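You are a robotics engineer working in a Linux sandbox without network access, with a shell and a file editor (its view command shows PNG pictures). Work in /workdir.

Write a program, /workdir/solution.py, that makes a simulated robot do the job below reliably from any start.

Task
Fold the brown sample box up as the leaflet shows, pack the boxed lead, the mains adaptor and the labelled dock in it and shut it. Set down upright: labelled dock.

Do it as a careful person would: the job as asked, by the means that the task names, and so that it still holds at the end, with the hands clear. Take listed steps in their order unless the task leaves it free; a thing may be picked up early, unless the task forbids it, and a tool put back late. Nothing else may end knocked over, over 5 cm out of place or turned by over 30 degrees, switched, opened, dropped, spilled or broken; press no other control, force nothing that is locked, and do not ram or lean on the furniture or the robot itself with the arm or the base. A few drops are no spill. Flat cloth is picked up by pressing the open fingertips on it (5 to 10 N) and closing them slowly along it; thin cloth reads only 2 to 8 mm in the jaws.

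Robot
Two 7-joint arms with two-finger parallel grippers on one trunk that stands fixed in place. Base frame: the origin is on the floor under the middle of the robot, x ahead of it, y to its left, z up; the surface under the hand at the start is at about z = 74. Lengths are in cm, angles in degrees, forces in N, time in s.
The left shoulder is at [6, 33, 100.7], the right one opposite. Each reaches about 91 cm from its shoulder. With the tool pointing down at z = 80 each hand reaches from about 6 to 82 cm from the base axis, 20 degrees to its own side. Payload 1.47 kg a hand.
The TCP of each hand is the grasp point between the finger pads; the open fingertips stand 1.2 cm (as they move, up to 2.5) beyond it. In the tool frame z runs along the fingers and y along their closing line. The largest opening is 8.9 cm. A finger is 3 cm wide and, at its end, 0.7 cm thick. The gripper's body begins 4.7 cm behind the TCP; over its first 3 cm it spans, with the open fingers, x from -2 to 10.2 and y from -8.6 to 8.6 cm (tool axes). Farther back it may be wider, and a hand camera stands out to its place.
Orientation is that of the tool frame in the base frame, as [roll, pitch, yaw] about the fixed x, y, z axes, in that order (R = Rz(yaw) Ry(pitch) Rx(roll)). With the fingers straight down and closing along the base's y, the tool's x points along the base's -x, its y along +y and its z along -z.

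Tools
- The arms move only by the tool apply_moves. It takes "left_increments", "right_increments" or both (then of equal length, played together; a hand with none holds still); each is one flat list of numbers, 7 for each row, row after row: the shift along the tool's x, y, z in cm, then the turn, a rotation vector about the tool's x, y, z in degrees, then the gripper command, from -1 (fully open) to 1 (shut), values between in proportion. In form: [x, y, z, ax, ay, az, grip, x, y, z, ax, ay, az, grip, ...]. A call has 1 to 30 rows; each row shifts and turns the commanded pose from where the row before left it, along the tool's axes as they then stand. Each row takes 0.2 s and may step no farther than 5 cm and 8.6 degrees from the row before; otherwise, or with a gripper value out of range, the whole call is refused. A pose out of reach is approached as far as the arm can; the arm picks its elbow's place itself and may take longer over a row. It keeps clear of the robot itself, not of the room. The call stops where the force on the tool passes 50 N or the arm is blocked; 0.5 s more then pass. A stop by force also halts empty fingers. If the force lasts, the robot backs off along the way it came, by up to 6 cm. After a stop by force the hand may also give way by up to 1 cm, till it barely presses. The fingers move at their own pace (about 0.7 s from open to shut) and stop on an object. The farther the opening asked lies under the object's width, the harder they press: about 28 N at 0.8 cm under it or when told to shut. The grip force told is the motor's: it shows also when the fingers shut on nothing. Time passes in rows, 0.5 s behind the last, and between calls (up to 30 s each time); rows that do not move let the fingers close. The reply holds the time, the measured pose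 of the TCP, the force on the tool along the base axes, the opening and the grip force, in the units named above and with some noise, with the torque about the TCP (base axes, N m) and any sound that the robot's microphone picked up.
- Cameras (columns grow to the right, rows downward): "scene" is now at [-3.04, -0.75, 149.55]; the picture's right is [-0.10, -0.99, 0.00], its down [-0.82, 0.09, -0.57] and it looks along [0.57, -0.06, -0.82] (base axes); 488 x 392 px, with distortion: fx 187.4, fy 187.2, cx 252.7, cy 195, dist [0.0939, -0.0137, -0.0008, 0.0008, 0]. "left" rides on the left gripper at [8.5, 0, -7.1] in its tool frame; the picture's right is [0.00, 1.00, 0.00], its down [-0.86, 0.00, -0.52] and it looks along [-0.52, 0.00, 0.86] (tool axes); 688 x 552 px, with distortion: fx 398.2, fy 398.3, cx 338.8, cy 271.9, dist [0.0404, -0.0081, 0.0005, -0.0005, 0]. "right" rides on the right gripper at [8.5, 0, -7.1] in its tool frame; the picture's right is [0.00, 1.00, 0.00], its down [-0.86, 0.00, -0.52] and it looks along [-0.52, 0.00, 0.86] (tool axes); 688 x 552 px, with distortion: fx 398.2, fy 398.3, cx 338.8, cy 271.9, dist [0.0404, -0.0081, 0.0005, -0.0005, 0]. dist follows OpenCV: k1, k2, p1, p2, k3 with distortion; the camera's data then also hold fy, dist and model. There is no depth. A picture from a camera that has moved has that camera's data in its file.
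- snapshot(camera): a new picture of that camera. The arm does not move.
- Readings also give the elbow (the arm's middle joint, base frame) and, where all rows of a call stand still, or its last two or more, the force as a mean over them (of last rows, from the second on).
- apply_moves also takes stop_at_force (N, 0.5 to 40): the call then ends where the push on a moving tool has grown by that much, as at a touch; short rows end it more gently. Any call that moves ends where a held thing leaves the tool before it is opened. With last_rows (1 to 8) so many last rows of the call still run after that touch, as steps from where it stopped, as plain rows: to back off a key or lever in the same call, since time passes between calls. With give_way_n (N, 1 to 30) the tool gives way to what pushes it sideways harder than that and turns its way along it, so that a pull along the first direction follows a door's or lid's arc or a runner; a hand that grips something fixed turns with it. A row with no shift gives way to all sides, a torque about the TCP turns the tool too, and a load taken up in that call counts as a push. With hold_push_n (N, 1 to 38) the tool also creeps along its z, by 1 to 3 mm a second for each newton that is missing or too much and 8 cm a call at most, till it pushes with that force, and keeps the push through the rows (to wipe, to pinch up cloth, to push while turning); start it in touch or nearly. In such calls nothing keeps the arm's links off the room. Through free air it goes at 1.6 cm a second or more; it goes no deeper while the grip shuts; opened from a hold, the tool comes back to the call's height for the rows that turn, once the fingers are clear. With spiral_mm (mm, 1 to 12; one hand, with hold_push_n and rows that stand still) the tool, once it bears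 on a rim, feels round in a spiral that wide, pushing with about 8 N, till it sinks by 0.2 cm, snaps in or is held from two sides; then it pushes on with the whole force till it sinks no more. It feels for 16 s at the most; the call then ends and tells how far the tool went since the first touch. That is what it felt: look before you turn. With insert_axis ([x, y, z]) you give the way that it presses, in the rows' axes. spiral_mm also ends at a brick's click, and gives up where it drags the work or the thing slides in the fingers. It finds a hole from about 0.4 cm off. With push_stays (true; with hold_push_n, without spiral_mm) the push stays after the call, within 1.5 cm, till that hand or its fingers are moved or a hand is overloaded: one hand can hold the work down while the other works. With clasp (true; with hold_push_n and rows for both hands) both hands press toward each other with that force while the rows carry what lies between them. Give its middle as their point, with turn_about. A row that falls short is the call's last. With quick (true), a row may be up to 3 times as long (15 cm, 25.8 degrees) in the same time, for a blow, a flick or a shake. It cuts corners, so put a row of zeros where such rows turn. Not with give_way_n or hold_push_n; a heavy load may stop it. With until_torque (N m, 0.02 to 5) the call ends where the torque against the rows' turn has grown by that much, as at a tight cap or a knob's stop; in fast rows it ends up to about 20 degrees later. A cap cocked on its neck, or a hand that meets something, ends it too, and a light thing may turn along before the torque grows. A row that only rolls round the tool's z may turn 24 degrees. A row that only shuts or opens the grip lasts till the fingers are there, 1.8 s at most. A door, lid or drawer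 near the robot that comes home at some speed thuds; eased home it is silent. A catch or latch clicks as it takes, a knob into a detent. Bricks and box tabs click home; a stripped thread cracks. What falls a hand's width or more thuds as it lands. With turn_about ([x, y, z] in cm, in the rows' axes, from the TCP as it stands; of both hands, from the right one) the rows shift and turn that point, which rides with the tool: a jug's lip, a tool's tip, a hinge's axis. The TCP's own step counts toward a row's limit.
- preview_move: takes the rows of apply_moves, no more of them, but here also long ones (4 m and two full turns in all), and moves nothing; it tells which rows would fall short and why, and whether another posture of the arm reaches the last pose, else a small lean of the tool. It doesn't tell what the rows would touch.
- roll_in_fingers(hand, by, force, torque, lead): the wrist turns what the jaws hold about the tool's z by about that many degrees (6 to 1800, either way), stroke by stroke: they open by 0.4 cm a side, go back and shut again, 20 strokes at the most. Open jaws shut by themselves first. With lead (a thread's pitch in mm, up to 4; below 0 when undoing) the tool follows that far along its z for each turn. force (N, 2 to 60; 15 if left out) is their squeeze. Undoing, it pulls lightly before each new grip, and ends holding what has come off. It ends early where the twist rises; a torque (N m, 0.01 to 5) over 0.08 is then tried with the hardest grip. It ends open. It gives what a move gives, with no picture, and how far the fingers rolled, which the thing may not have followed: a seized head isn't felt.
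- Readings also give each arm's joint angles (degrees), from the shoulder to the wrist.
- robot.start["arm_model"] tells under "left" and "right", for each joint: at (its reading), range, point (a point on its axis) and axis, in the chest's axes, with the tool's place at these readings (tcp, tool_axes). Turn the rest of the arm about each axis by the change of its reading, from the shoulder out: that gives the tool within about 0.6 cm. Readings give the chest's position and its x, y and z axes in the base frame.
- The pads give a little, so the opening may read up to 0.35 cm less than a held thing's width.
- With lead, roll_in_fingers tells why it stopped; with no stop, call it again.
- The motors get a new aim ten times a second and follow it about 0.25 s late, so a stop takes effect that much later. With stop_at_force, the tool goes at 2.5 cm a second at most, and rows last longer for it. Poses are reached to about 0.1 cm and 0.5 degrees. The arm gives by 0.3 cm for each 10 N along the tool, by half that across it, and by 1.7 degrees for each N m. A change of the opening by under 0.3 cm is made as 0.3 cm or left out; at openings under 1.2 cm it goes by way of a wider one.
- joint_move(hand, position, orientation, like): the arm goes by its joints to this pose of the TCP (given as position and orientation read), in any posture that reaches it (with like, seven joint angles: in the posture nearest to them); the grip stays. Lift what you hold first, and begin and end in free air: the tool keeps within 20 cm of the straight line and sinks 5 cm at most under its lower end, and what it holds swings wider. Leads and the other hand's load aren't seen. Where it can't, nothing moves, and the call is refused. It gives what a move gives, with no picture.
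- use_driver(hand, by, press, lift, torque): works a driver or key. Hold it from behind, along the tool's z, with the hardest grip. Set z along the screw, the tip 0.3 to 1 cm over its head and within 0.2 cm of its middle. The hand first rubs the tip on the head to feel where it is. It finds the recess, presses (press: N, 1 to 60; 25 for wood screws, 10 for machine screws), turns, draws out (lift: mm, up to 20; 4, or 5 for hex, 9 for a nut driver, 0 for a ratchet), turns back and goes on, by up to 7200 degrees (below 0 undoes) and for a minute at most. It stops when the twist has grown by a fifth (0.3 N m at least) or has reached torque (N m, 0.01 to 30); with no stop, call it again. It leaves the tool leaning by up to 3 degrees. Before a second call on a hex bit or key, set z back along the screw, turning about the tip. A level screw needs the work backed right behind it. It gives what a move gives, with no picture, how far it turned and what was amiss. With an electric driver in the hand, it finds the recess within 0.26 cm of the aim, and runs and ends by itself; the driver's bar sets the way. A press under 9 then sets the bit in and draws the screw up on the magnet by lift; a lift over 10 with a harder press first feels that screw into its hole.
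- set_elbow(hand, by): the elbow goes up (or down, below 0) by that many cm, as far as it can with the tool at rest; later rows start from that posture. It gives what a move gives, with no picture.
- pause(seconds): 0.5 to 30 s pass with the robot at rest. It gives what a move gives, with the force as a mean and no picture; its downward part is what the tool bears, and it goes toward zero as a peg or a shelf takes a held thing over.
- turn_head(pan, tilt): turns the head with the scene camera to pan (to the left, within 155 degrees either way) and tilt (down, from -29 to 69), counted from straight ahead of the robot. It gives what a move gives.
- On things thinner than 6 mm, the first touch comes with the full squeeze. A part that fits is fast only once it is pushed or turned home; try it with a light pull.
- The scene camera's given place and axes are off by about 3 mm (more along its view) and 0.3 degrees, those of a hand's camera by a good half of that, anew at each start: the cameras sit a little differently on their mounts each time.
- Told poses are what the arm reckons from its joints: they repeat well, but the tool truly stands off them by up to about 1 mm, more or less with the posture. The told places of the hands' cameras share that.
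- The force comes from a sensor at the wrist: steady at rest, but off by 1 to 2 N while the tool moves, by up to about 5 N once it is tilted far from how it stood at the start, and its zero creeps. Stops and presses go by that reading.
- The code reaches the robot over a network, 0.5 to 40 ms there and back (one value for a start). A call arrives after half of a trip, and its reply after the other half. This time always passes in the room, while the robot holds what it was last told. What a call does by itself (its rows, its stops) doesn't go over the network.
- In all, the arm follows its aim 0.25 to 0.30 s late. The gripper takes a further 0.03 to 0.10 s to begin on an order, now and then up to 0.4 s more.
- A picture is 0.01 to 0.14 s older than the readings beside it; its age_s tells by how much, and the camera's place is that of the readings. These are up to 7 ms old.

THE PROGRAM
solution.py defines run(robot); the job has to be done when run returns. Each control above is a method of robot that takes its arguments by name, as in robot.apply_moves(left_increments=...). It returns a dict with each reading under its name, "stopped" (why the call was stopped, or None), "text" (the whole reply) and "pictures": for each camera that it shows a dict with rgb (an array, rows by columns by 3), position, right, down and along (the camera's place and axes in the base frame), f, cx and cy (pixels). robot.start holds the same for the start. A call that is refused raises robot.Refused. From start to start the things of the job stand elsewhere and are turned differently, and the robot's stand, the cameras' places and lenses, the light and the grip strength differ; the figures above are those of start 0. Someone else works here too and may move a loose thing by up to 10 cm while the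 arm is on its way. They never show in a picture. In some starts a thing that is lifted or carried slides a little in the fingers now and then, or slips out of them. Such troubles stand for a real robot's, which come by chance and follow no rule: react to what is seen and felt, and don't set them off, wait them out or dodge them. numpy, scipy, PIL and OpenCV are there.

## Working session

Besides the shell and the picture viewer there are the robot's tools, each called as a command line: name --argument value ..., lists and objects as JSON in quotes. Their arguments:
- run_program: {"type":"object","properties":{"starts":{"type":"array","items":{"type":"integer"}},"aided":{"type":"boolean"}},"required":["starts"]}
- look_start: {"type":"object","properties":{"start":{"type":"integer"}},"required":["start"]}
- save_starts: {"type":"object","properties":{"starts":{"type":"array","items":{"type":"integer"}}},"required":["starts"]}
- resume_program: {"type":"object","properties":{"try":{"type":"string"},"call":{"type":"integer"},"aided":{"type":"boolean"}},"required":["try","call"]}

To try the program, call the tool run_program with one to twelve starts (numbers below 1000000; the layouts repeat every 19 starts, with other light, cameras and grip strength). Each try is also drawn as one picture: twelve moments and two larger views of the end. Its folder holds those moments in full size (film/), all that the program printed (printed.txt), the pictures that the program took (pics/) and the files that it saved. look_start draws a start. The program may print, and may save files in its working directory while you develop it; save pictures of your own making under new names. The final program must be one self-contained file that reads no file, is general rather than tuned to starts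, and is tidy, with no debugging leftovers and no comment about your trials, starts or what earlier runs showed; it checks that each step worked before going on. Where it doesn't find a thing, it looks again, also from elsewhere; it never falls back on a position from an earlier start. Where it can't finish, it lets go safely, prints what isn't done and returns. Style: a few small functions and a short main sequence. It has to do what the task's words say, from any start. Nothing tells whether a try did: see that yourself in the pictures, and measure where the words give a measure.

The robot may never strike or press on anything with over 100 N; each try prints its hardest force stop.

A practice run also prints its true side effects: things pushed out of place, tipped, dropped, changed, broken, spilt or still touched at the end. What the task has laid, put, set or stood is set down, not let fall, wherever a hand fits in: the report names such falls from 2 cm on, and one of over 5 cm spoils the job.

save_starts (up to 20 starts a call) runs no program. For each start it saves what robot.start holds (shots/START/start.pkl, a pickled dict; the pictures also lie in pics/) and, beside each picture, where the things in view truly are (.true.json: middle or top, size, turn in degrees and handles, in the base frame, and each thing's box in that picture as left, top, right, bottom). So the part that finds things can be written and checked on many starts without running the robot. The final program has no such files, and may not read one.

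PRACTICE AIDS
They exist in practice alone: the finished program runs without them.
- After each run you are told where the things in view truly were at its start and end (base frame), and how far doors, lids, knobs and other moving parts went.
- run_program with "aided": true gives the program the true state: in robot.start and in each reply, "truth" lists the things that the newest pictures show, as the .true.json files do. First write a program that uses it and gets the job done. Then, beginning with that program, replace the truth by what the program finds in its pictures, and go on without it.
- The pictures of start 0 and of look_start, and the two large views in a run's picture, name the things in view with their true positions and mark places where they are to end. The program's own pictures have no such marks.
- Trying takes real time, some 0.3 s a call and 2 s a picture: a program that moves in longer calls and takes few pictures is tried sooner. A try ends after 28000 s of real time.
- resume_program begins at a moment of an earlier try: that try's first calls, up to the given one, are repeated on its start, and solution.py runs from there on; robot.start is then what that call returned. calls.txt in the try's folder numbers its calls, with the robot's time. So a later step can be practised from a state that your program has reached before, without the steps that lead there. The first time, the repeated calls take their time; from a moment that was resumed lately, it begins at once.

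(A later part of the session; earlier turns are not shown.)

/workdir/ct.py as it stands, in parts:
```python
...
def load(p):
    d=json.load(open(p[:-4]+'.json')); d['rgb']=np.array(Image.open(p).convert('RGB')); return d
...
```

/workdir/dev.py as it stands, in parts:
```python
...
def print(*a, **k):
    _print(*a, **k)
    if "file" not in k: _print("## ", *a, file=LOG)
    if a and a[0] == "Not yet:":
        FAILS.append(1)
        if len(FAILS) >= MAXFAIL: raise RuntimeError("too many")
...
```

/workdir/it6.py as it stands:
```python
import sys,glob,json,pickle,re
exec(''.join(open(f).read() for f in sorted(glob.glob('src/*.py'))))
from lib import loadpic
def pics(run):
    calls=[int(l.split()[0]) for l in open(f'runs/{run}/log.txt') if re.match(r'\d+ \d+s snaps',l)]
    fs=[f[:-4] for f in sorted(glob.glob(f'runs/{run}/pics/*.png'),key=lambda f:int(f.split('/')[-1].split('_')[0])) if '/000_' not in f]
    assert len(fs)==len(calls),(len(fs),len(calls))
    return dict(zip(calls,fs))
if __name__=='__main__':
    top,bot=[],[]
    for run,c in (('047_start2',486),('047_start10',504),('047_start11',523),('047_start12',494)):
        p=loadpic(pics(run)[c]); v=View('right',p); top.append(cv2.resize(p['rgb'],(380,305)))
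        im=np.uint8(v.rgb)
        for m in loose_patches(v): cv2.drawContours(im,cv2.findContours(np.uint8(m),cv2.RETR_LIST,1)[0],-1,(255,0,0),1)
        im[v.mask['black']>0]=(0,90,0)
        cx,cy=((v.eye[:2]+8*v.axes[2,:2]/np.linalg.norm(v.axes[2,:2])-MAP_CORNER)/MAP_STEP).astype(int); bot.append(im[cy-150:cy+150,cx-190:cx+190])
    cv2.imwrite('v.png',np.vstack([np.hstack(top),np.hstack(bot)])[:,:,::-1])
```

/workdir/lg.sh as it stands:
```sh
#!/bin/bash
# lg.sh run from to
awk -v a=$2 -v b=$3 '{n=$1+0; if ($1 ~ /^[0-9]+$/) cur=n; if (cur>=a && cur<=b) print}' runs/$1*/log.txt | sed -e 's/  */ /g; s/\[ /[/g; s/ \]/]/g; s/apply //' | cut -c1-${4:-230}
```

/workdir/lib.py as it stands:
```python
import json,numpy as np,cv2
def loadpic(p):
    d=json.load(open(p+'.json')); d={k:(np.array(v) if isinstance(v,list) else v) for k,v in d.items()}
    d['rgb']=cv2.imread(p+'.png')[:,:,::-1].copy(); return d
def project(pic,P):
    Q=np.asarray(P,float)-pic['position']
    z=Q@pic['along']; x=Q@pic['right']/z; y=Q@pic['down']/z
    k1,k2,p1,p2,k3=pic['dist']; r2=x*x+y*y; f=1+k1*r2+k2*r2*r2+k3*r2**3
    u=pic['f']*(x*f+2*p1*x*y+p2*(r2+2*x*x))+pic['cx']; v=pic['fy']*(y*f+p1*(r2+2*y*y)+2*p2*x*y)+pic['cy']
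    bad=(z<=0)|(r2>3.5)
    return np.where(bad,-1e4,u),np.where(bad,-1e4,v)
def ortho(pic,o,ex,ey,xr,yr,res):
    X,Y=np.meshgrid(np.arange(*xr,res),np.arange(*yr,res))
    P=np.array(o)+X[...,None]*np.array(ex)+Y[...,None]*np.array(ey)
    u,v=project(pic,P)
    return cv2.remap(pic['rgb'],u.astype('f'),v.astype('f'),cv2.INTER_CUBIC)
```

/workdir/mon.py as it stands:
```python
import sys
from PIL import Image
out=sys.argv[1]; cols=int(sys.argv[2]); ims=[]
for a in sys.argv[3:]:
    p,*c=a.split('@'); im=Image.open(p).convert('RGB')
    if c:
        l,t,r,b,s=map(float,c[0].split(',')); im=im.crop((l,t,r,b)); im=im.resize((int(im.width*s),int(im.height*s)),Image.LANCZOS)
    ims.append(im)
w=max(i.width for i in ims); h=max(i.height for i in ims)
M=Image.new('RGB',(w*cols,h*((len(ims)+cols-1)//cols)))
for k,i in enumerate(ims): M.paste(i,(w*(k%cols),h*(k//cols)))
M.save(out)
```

```bash
cd /workdir; rm -f extra.py; grep -n "ITEM\|== CP\|Not yet\|left the tool" runs/064_start105/log.txt | cut -c1-200 | tail -45; ls runs/064_start105/pics | tail -40 | tr '\n' ' '
```

```text
9:== CP 5 find_box
63:== CP 52 STEP fold_sides
64:== CP 52 bend<fold_sides
97:== CP 82 bend<fold_sides
165:== CP 143 STEP fold_ears
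166:== CP 143 fold_ear<fold_ears
186:== CP 160 fold_ear<fold_ears
206:== CP 177 fold_ear<fold_ears
245:== CP 211 fold_ear<fold_ears
265:== CP 228 STEP fold_front
266:== CP 228 fold_front
318:== CP 275 fold_front
323:280 633s apply  roll_inner_wall<roll<fold_front r[55.7 14.6 77.5] F[0.8 2.  0.7] w3.7/1 {in=101} STOP stopped in row 3 (right hand): the held thing left the tool; the commanded pose is now the mea
324:281 634s apply  roll_inner_wall<roll<fold_front r[55.7 14.6 77.5] F[0.7 1.9 0.9] w3.7/2  STOP stopped in row 1 (right hand): the held thing left the tool; the commanded pose is now the measured on
355:== CP 310 STEP fold_back
356:== CP 310 fold_back
380:== CP 331 STEP bend_lid
381:== CP 331 bend<bend_lid
430:== CP 375 bend<bend_lid
465:== CP 407 bend<bend_lid
515:== CP 452 STEP pack
523:== CP 458 pack_item<pack
542:   ITEM boxed lead score 0.84 (58.4,-38.4,13) ([58.2, -38.2, 75.4], -167.0, 0)
545:   ITEM boxed lead score 0.82 (57.5,-38.6,13) ([58.2, -38.2, 75.4], -167.0, 0)
557:   ITEM boxed lead score 0.94 (50.9,2.9,-88) ([50.8, 3.0, 75.3], -89.0, 0)
558:== CP 486 pack_item<pack
564:   ITEM mains adaptor score 0.94 (56.8,-30.3,5) ([56.7, -30.2, 75.7], -172.0, 0)
567:   ITEM mains adaptor score 0.90 (56.7,-30.3,7) ([56.7, -30.2, 75.7], -172.0, 0)
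579:   ITEM mains adaptor score 0.95 (43.3,-1.6,-88) ([43.3, -1.5, 75.6], -89.0, 0)
580:== CP 503 pack_item<pack
586:   ITEM labelled dock score 0.83 (55.0,-21.9,106) ([55.0, -21.8, 76.8], -165.0, 0)
589:   ITEM labelled dock score 0.96 (55.3,-22.1,106) ([55.0, -21.8, 76.8], -165.0, 0)
593:514 1116s apply  carry<pack_item<pack r[ 55.  -21.5  85.2] F[ 0.1 -1.2 -0.3] w3.1/0 {dock[ 55.8 -22.5  76.8 180.    0. ]} STOP stopped in row 6 (right hand): the held thing left the tool; the comm
601:##  Not yet: stopped in row 6 (right hand): the held thing left the tool; the commanded pose is now the measured one
605:   ITEM labelled dock score 0.94 (55.8,-22.8,-91) ([55.8, -22.5, 76.8], 180.0, 0)
608:   ITEM labelled dock score 0.95 (55.9,-22.8,-91) ([55.8, -22.5, 76.8], 180.0, 0)
612:529 1141s apply  carry<pack_item<pack r[ 51.  -11.8  85.2] F[ 0.1 -1.2 -0.4] w3.1/0 {dock[ 49.9 -13.   76.5 139.    1. ]} STOP stopped in row 12 (right hand): the held thing left the tool; the com
620:##  Not yet: stopped in row 12 (right hand): the held thing left the tool; the commanded pose is now the measured one
624:   ITEM labelled dock score 0.00 (55.9,-22.8,-91) ([49.8, -13.0, 76.4], 139.0, 0)
629:   ITEM labelled dock score 0.80 (49.8,-13.7,-126) ([49.8, -13.0, 76.4], 139.0, 0)
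632:   ITEM labelled dock score 0.82 (49.5,-13.8,-130) ([49.8, -13.0, 76.4], 139.0, 0)
644:   ITEM labelled dock score 0.90 (43.4,5.1,-89) ([43.2, 6.3, 76.7], -179.0, 0)
645:== CP 554 STEP shut
646:== CP 554 shut
684:== CP 587 END
534_right.json 534_right.png 539_scene.json 539_scene.png 544_right.json 544_right.png 549_right.json 549_right.png 551_right.json 551_right.png 560_scene.json 560_scene.png 564_right.json 564_right.png 566_right.json 566_right.png 575_scene.json 575_scene.png 579_right.json 579_right.png 583_right.json 583_right.png 585_right.json 585_right.png 590_scene.json 590_scene.png 595_right.json 595_right.png 597_right.json 597_right.png 598_scene.json 598_scene.png 618_right.json 618_right.png 619_scene.json 619_scene.png 628_scene.json 628_scene.png 629_scene.json 629_scene.png 
```

```bash
cd /workdir; grep -n "ITEM\|== CP" runs/064_start98/log.txt | cut -c1-200 | tail -25; ls runs/064_start98/pics | tail -30 | tr '\n' ' '; cat it8.py | head -40
```

```text
212:== CP 181 STEP fold_front
213:== CP 181 fold_front
247:== CP 212 fold_front
272:== CP 235 STEP fold_back
273:== CP 235 fold_back
294:== CP 253 STEP bend_lid
295:== CP 253 bend<bend_lid
342:== CP 295 bend<bend_lid
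377:== CP 327 bend<bend_lid
427:== CP 372 STEP pack
435:== CP 378 pack_item<pack
454:   ITEM boxed lead score 0.87 (41.4,-42.3,120) ([41.6, -42.3, 75.4], 121.0, 0)
457:   ITEM boxed lead score 0.86 (41.4,-42.0,120) ([41.6, -42.3, 75.4], 121.0, 0)
471:   ITEM boxed lead score 0.94 (46.9,21.1,-92) ([47.0, 21.2, 75.3], -90.0, 0)
472:== CP 408 pack_item<pack
478:   ITEM mains adaptor score 0.95 (48.7,-38.3,-63) ([48.8, -38.3, 75.7], 116.0, 0)
481:   ITEM mains adaptor score 0.92 (48.7,-38.3,-63) ([48.8, -38.3, 75.7], 116.0, 0)
495:   ITEM mains adaptor score 0.90 (39.0,24.3,87) ([39.1, 24.4, 75.6], -91.0, 0)
496:== CP 427 pack_item<pack
502:   ITEM labelled dock score 0.87 (56.4,-33.9,32) ([56.3, -34.3, 76.8], 123.0, 0)
505:   ITEM labelled dock score 0.94 (56.2,-34.3,32) ([56.3, -34.3, 76.8], 123.0, 0)
519:   ITEM labelled dock score 0.79 (39.2,16.8,90) ([39.4, 17.7, 76.7], 180.0, 0)
520:== CP 446 STEP shut
521:== CP 446 shut
560:== CP 480 END
448_right.json 448_right.png 453_right.json 453_right.png 455_right.json 455_right.png 461_scene.json 461_scene.png 467_right.json 467_right.png 472_right.json 472_right.png 474_right.json 474_right.png 480_scene.json 480_scene.png 486_right.json 486_right.png 490_left.json 490_left.png 491_scene.json 491_scene.png 512_left.json 512_left.png 513_scene.json 513_scene.png 521_scene.json 521_scene.png 522_scene.json 522_scene.png # replay all item sightings of runs (box state from nearest earlier fit)
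exec(open('it6.py').read().split("if __name__")[0])
from multiprocessing import Pool
def one(run):
    P=pics(run); out=[]; L=open(f'runs/{run}/log.txt').read().split('\n'); n=0
    fits=sorted(glob.glob(f'runs/{run}/fit_*.pkl'))
    for l in L:
        if re.match(r'\d+ \d+s',l): n=int(l.split()[0])
        m=re.match(r'\s+ITEM (.*) score (\S+) \((.*?)\) \(\[(.*?)\], (.*?),',l)
        if m:
            st=pickle.load(open([f for f in fits if int(f[-7:-4])<=n][-1],'rb'))['after']
            v=View('right',loadpic(P[n])); t=np.array(eval(m[4])); o=eval(m[3])
            s,sc=fit_item(v,st,{**ITEMS[m[1]],'x':o[0],'y':o[1],'yaw':0.})
            e=np.hypot(s['x']-t[0],s['y']-t[1])
            if abs(sc-float(m[2]))>0.05 or sc>0.55 and e>1 or sc<0.55: out.append(f"{run} {n} {m[1]} old {m[2]} new {sc:.2f} err {e:.1f} true {t[:2]}")
    return out
with Pool(6) as p:
    for o in p.map(one,[r[5:] for a in sys.argv[1:] for r in sorted(glob.glob(f'runs/{a}*'))]): print('\n'.join(o)) if o else 0
```

```bash
cd /workdir; python3 mon.py v.png 2 runs/064_start105/pics/549_right.png runs/064_start105/pics/551_right.png runs/064_start105/pics/585_right.png runs/064_start105/pics/597_right.png; ./lg.sh 064_start105 503 556 260
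```

```text
503 1097s snaps right view<dev_view<sight 
 ITEM mains adaptor score 0.95 (43.3,-1.6,-88) ([43.3, -1.5, 75.6], -89.0, 0)
== CP 503 pack_item<pack
504 1098s rise<park<locate r[43.4 -1.7 98.] F[0.2 -0.9 -0.3] w5.2/0 
505 1101s joint swing<park<locate r[54. -30.9 102.] F[0.1 -0.9 -0.3] w5.2/0 q[5 0 -3 108 0 72 2] e[11.4 -32.8 130.] 
506 1103s grip<locate<pack_item r[54. -31. 102.] F[0.1 -0.9 -0.3] w8.9/0 
507 1104s joint swing<hover<locate r[56.3 -28.5 102.] F[0.4 -0.9 0.1] w8.9/0 q[23 -9 -17 124 -7 45 10] e[6.9 -34.3 130.4] 
508 1104s snaps right view<dev_view<sight 
 ITEM labelled dock score 0.83 (55.0,-21.9,106) ([55.0, -21.8, 76.8], -165.0, 0)
509 1108s joint swing<hover<locate r[55.1 -21.9 93.3] F[0.3 -0.8 -0.1] w8.9/0 q[25 8 -13 113 2 59 -95] e[14.9 -30.1 129.] 
510 1108s snaps right view<dev_view<sight 
 ITEM labelled dock score 0.96 (55.3,-22.1,106) ([55.0, -21.8, 76.8], -165.0, 0)
511 1109s pick<pack_item<pack r[55.2 -22.1 84.4] F[0.1 -0.6 -0.1] w6.4/0 
512 1113s pick<pack_item<pack r[55.3 -22.1 77.] F[0.1 -0.7 -0.4] w6.4/0 
513 1114s grip<pick<pack_item r[55.3 -22. 77.] F[-0.1 -0.7 -0.1] w4.4/28 
514 1116s carry<pack_item<pack r[55. -21.5 85.2] F[0.1 -1.2 -0.3] w3.1/0 {dock[55.8 -22.5 76.8 180. 0.]} STOP stopped in row 6 (right hand): the held thing left the tool; the commanded pose is now the measured one 
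515 1118s rise<park<survey r[55. -21.5 92.] F[0. -0.9 -0.4] w3.1/0 
516 1119s rise<park<survey r[55.1 -21.5 98.] F[0.1 -0.8 -0.3] w3.1/0 
517 1121s joint swing<park<survey r[54. -31. 101.9] F[0.2 -0.9 -0.3] w3.1/0 q[14 0 -12 108 0 72 2] e[11.4 -32.8 130.] 
518 1122s turn_ survey<pack_item<pack 
519 1122s snaps scene view<dev_view<survey 
 FIT 82cm 0.1s (47.2,2.1,-88.8) err(0.1,-0.1,-0.8) tilt 0/0 fr=86/90 to=90/84 in=90/96 ba=25/27 fl=57/57 s+=91/89 w+=92/91 e++=86/90 e-+=86/84 s-=89/89 w-=91/90 e+-=85/90 e--=85/83
520 1126s pack_item<pack l[40. 58. 102.] F[0.1 -0. -0.2] w8.9/0 r[54. -31. 101.9] F[0.2 -0.9 -0.3] w8.9/0 
## Not yet: stopped in row 6 (right hand): the held thing left the tool; the commanded pose is now the measured one
521 1127s grip<locate<pack_item r[54. -31. 101.9] F[0.1 -0.9 -0.3] w8.9/0 
522 1128s joint swing<hover<locate r[57.3 -30.9 102.] F[0.2 -0.9 -0.2] w8.9/0 q[14 -7 -11 123 -4 45 5] e[7.6 -33.6 130.4] 
523 1128s snaps right view<dev_view<sight 
 ITEM labelled dock score 0.94 (55.8,-22.8,-91) ([55.8, -22.5, 76.8], 180.0, 0)
524 1131s joint swing<hover<locate r[55.8 -22.8 93.4] F[-0.1 -1.1 -0.4] w8.9/0 q[23 9 -12 111 2 60 -79] e[15.5 -30.2 128.8] 
525 1131s snaps right view<dev_view<sight 
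 ITEM labelled dock score 0.95 (55.9,-22.8,-91) ([55.8, -22.5, 76.8], 180.0, 0)
526 1133s pick<pack_item<pack r[55.9 -22.8 84.4] F[0.1 -0.9 -0.1] w6.4/0 
527 1136s pick<pack_item<pack r[56. -22.8 77.] F[0. -0.9 -0.2] w6.4/0 
528 1138s grip<pick<pack_item r[56. -22.8 77.] F[0.1 -0.9 0.2] w4.4/28 
529 1141s carry<pack_item<pack r[51. -11.8 85.2] F[0.1 -1.2 -0.4] w3.1/0 {dock[49.9 -13. 76.5 139. 1.]} STOP stopped in row 12 (right hand): the held thing left the tool; the commanded pose is now the measured one 
530 1142s rise<park<survey r[51. -11.8 92.] F[0. -1. -0.4] w3.1/0 
531 1144s rise<park<survey r[51.1 -11.8 98.] F[-0.1 -1.1 -0.4] w3.1/0 
532 1146s joint swing<park<survey r[54. -31.1 102.] F[0.1 -1. -0.4] w3.1/0 q[20 0 -18 108 0 72 2] e[11.3 -32.8 130.] 
533 1147s turn_ survey<pack_item<pack 
534 1147s snaps scene view<dev_view<survey 
 FIT 80cm 0.1s (47.2,2.1,-88.8) err(0.1,-0.1,-0.8) tilt 0/0 fr=86/90 to=90/84 in=90/96 ba=26/27 fl=57/57 s+=91/89 w+=92/91 e++=86/90 e-+=86/84 s-=89/89 w-=91/90 e+-=85/90 e--=85/83
535 1150s pack_item<pack l[40. 58. 102.] F[-0.1 0.2 -0.2] w8.9/0 r[54. -31. 102.] F[0. -0.8 -0.2] w8.9/0 
## Not yet: stopped in row 12 (right hand): the held thing left the tool; the commanded pose is now the measured one
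536 1151s grip<locate<pack_item r[54. -31. 102.] F[-0.1 -0.8 -0.3] w8.9/0 
537 1152s joint swing<hover<locate r[57.6 -29.9 102.] F[0.4 -1.1 -0.2] w8.9/0 q[12 -6 -8 122 -3 45 6] e[8. -33.3 130.4] 
538 1152s snaps right view<dev_view<sight 
 ITEM labelled dock score 0.00 (55.9,-22.8,-91) ([49.8, -13.0, 76.4], 139.0, 0)
539 1154s joint swing<park<locate r[54. -31. 102.] F[0.1 -0.9 -0.3] w8.9/0 q[12 0 -9 108 0 72 2] e[11.5 -32.7 130.] 
540 1155s grip<locate<pack_item r[54. -31. 102.] F[0. -1. -0.3] w8.9/0 
541 1157s joint swing<hover<locate r[47.1 -1.9 102.] F[0.4 -1. -0.2] w8.9/0 q[0 -5 40 118 -13 51 48] e[7.5 -29.6 130.2] 
542 1157s snaps right view<dev_view<sight 
 ITEM labelled dock score 0.80 (49.8,-13.7,-126) ([49.8, -13.0, 76.4], 139.0, 0)
543 1160s joint swing<hover<locate r[49.8 -13.7 93.4] F[-0.2 -1. -0.1] w8.9/0 q[20 4 3 118 0 58 -30] e[12.5 -30.2 129.6] 
544 1160s snaps right view<dev_view<sight 
 ITEM labelled dock score 0.82 (49.5,-13.8,-130) ([49.8, -13.0, 76.4], 139.0, 0)
545 1161s pick<pack_item<pack r[49.5 -13.8 84.4] F[-0.3 -0.9 0.2] w6.4/0 
546 1165s pick<pack_item<pack r[49.5 -13.9 77.] F[-0.2 -1. -0.1] w6.4/0 
547 1167s grip<pick<pack_item r[49.5 -13.8 77.] F[-0.5 -1. 0.] w4.4/28 
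548 1170s carry<pack_item<pack r[43.3 5.4 85.3] F[-0.1 -0.9 -0.7] w4.4/28 {dock[43.2 6.3 84.7 -179. 0.]} 
549 1170s snaps scene view<dev_view<confirm 
 FIT 69cm 0.1s (47.1,2.1,-89.1) err(0.0,-0.1,-1.1) tilt 0/0 fr=85/90 to=90/84 in=90/96 ba=25/27 fl=57/57 s+=91/89 w+=93/91 e++=86/90 e-+=86/84 s-=89/89 w-=91/90 e+-=85/90 e--=85/83
550 1174s set_down<carry<pack_item r[43.3 5.4 78.2] F[-0.1 -1. -0.7] w4.4/28 {dock[43.2 6.3 77.6 -179. 0.]} 
551 1177s set_down<carry<pack_item r[43.3 5.4 77.3] F[-0.4 -1.3 0.1] w4.4/28 {dock[43.2 6.3 76.7 -179. 0.]} STOP stopped in row 10 (right hand): the force on the tool changed by as much as was asked; the commanded pose now lies on the row's line, as far along 
552 1178s grip<set_down<carry r[43.3 5.4 77.3] F[-0.2 -0.9 -0.2] w5.8/0 
553 1180s rise<pack_item<pack r[43.4 5.3 94.1] F[-0.3 -0.9 -0.4] w5.8/0 
554 1180s snaps right view<dev_view<sight 
 ITEM labelled dock score 0.90 (43.4,5.1,-89) ([43.2, 6.3, 76.7], -179.0, 0)
== CP 554 STEP shut
== CP 554 shut
555 1186s travel<above<look r[47.2 -2.8 100.3] F[-0.3 -1. -0.3] w0.0/23 q[34 7 2 102 0 71 125] e[13.2 -27.9 129.1] 
556 1186s snaps right view<dev_view<above 
```

View /workdir/v.png

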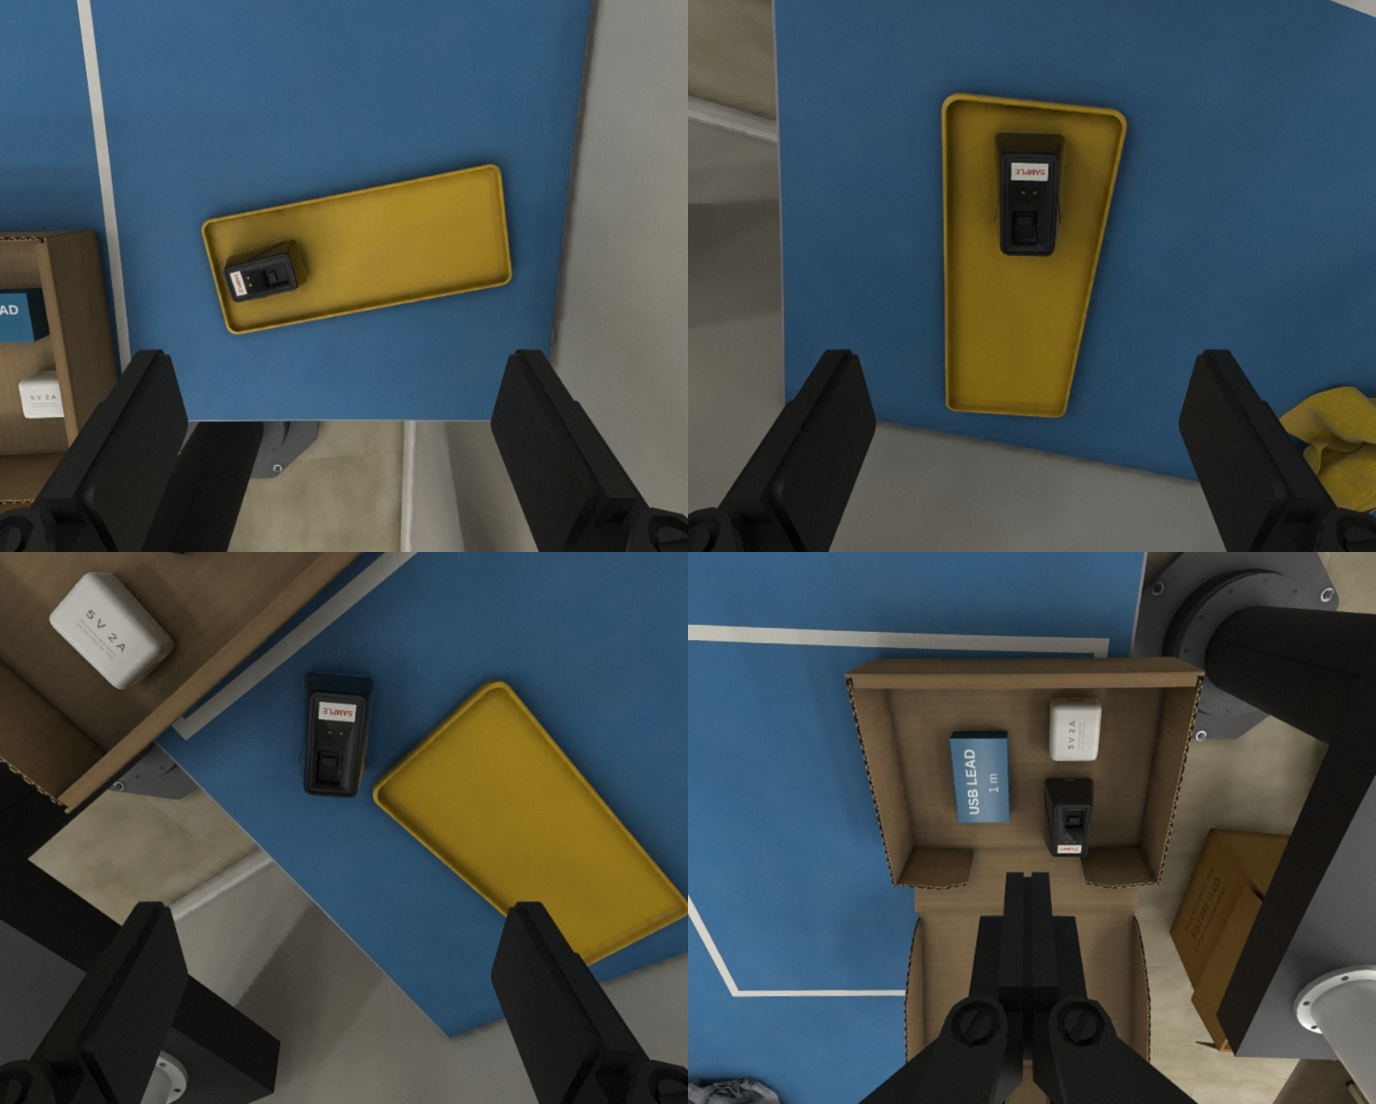

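```bash
cd /workdir; cat it6.py | head -30; python3 - <<'E'
import pickle,json,glob
s=pickle.load(open(glob.glob('shots/*/start.pkl')[0],'rb'))
for j in s['arm_model']['right']['joints'] if 'joints' in s['arm_model']['right'] else s['arm_model']['right']: print(j if not isinstance(j,dict) else j['range'])
t=json.load(open(sorted(glob.glob('shots/0/pics/*scene.true.json'))[0])) if glob.glob('shots/0/pics/*scene.true.json') else None
if t:
    for x in (t if isinstance(t,list) else t['things']):
        if 'brown' not in x['name']: print({k:v for k,v in x.items() if k!='box'})
E
```

```text
import sys,glob,json,pickle,re
exec(''.join(open(f).read() for f in sorted(glob.glob('src/*.py'))))
from lib import loadpic
def pics(run):
    calls=[int(l.split()[0]) for l in open(f'runs/{run}/log.txt') if re.match(r'\d+ \d+s snaps',l)]
    fs=[f[:-4] for f in sorted(glob.glob(f'runs/{run}/pics/*.png'),key=lambda f:int(f.split('/')[-1].split('_')[0])) if '/000_' not in f]
    assert len(fs)==len(calls),(len(fs),len(calls))
    return dict(zip(calls,fs))
if __name__=='__main__':
    top,bot=[],[]
    for run,c in (('047_start2',486),('047_start10',504),('047_start11',523),('047_start12',494)):
        p=loadpic(pics(run)[c]); v=View('right',p); top.append(cv2.resize(p['rgb'],(380,305)))
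        im=np.uint8(v.rgb)
        for m in loose_patches(v): cv2.drawContours(im,cv2.findContours(np.uint8(m),cv2.RETR_LIST,1)[0],-1,(255,0,0),1)
        im[v.mask['black']>0]=(0,90,0)
        cx,cy=((v.eye[:2]+8*v.axes[2,:2]/np.linalg.norm(v.axes[2,:2])-MAP_CORNER)/MAP_STEP).astype(int); bot.append(im[cy-150:cy+150,cx-190:cx+190])
    cv2.imwrite('v.png',np.vstack([np.hstack(top),np.hstack(bot)])[:,:,::-1])
at
range
point
axis
slides
tcp
tool_axes
{'name': 'boxed lead', 'centre': [50.1, -39.2, 75.4], 'size': [7.8, 4.6, 2.0], 'yaw': 157.0, 'tilt': 0, 'foot_top_z': [74.4, 76.4]}
{'name': 'mains adaptor', 'centre': [53.5, -31.8, 75.7], 'size': [4.6, 3.8, 2.6], 'yaw': 152.0, 'tilt': 0, 'foot_top_z': [74.4, 77.0]}
{'name': 'labelled dock', 'centre': [57.1, -24.1, 76.8], 'size': [4.4, 6.6, 4.8], 'yaw': 159.0, 'tilt': 0, 'foot_top_z': [74.4, 79.2]}
{'name': 'yellow tray', 'centre': [53.5, -31.8, 74.6], 'size': [11.0, 27.0, 1.2], 'yaw': 155.0, 'tilt': 0, 'foot_top_z': [74.0, 75.2]}
```

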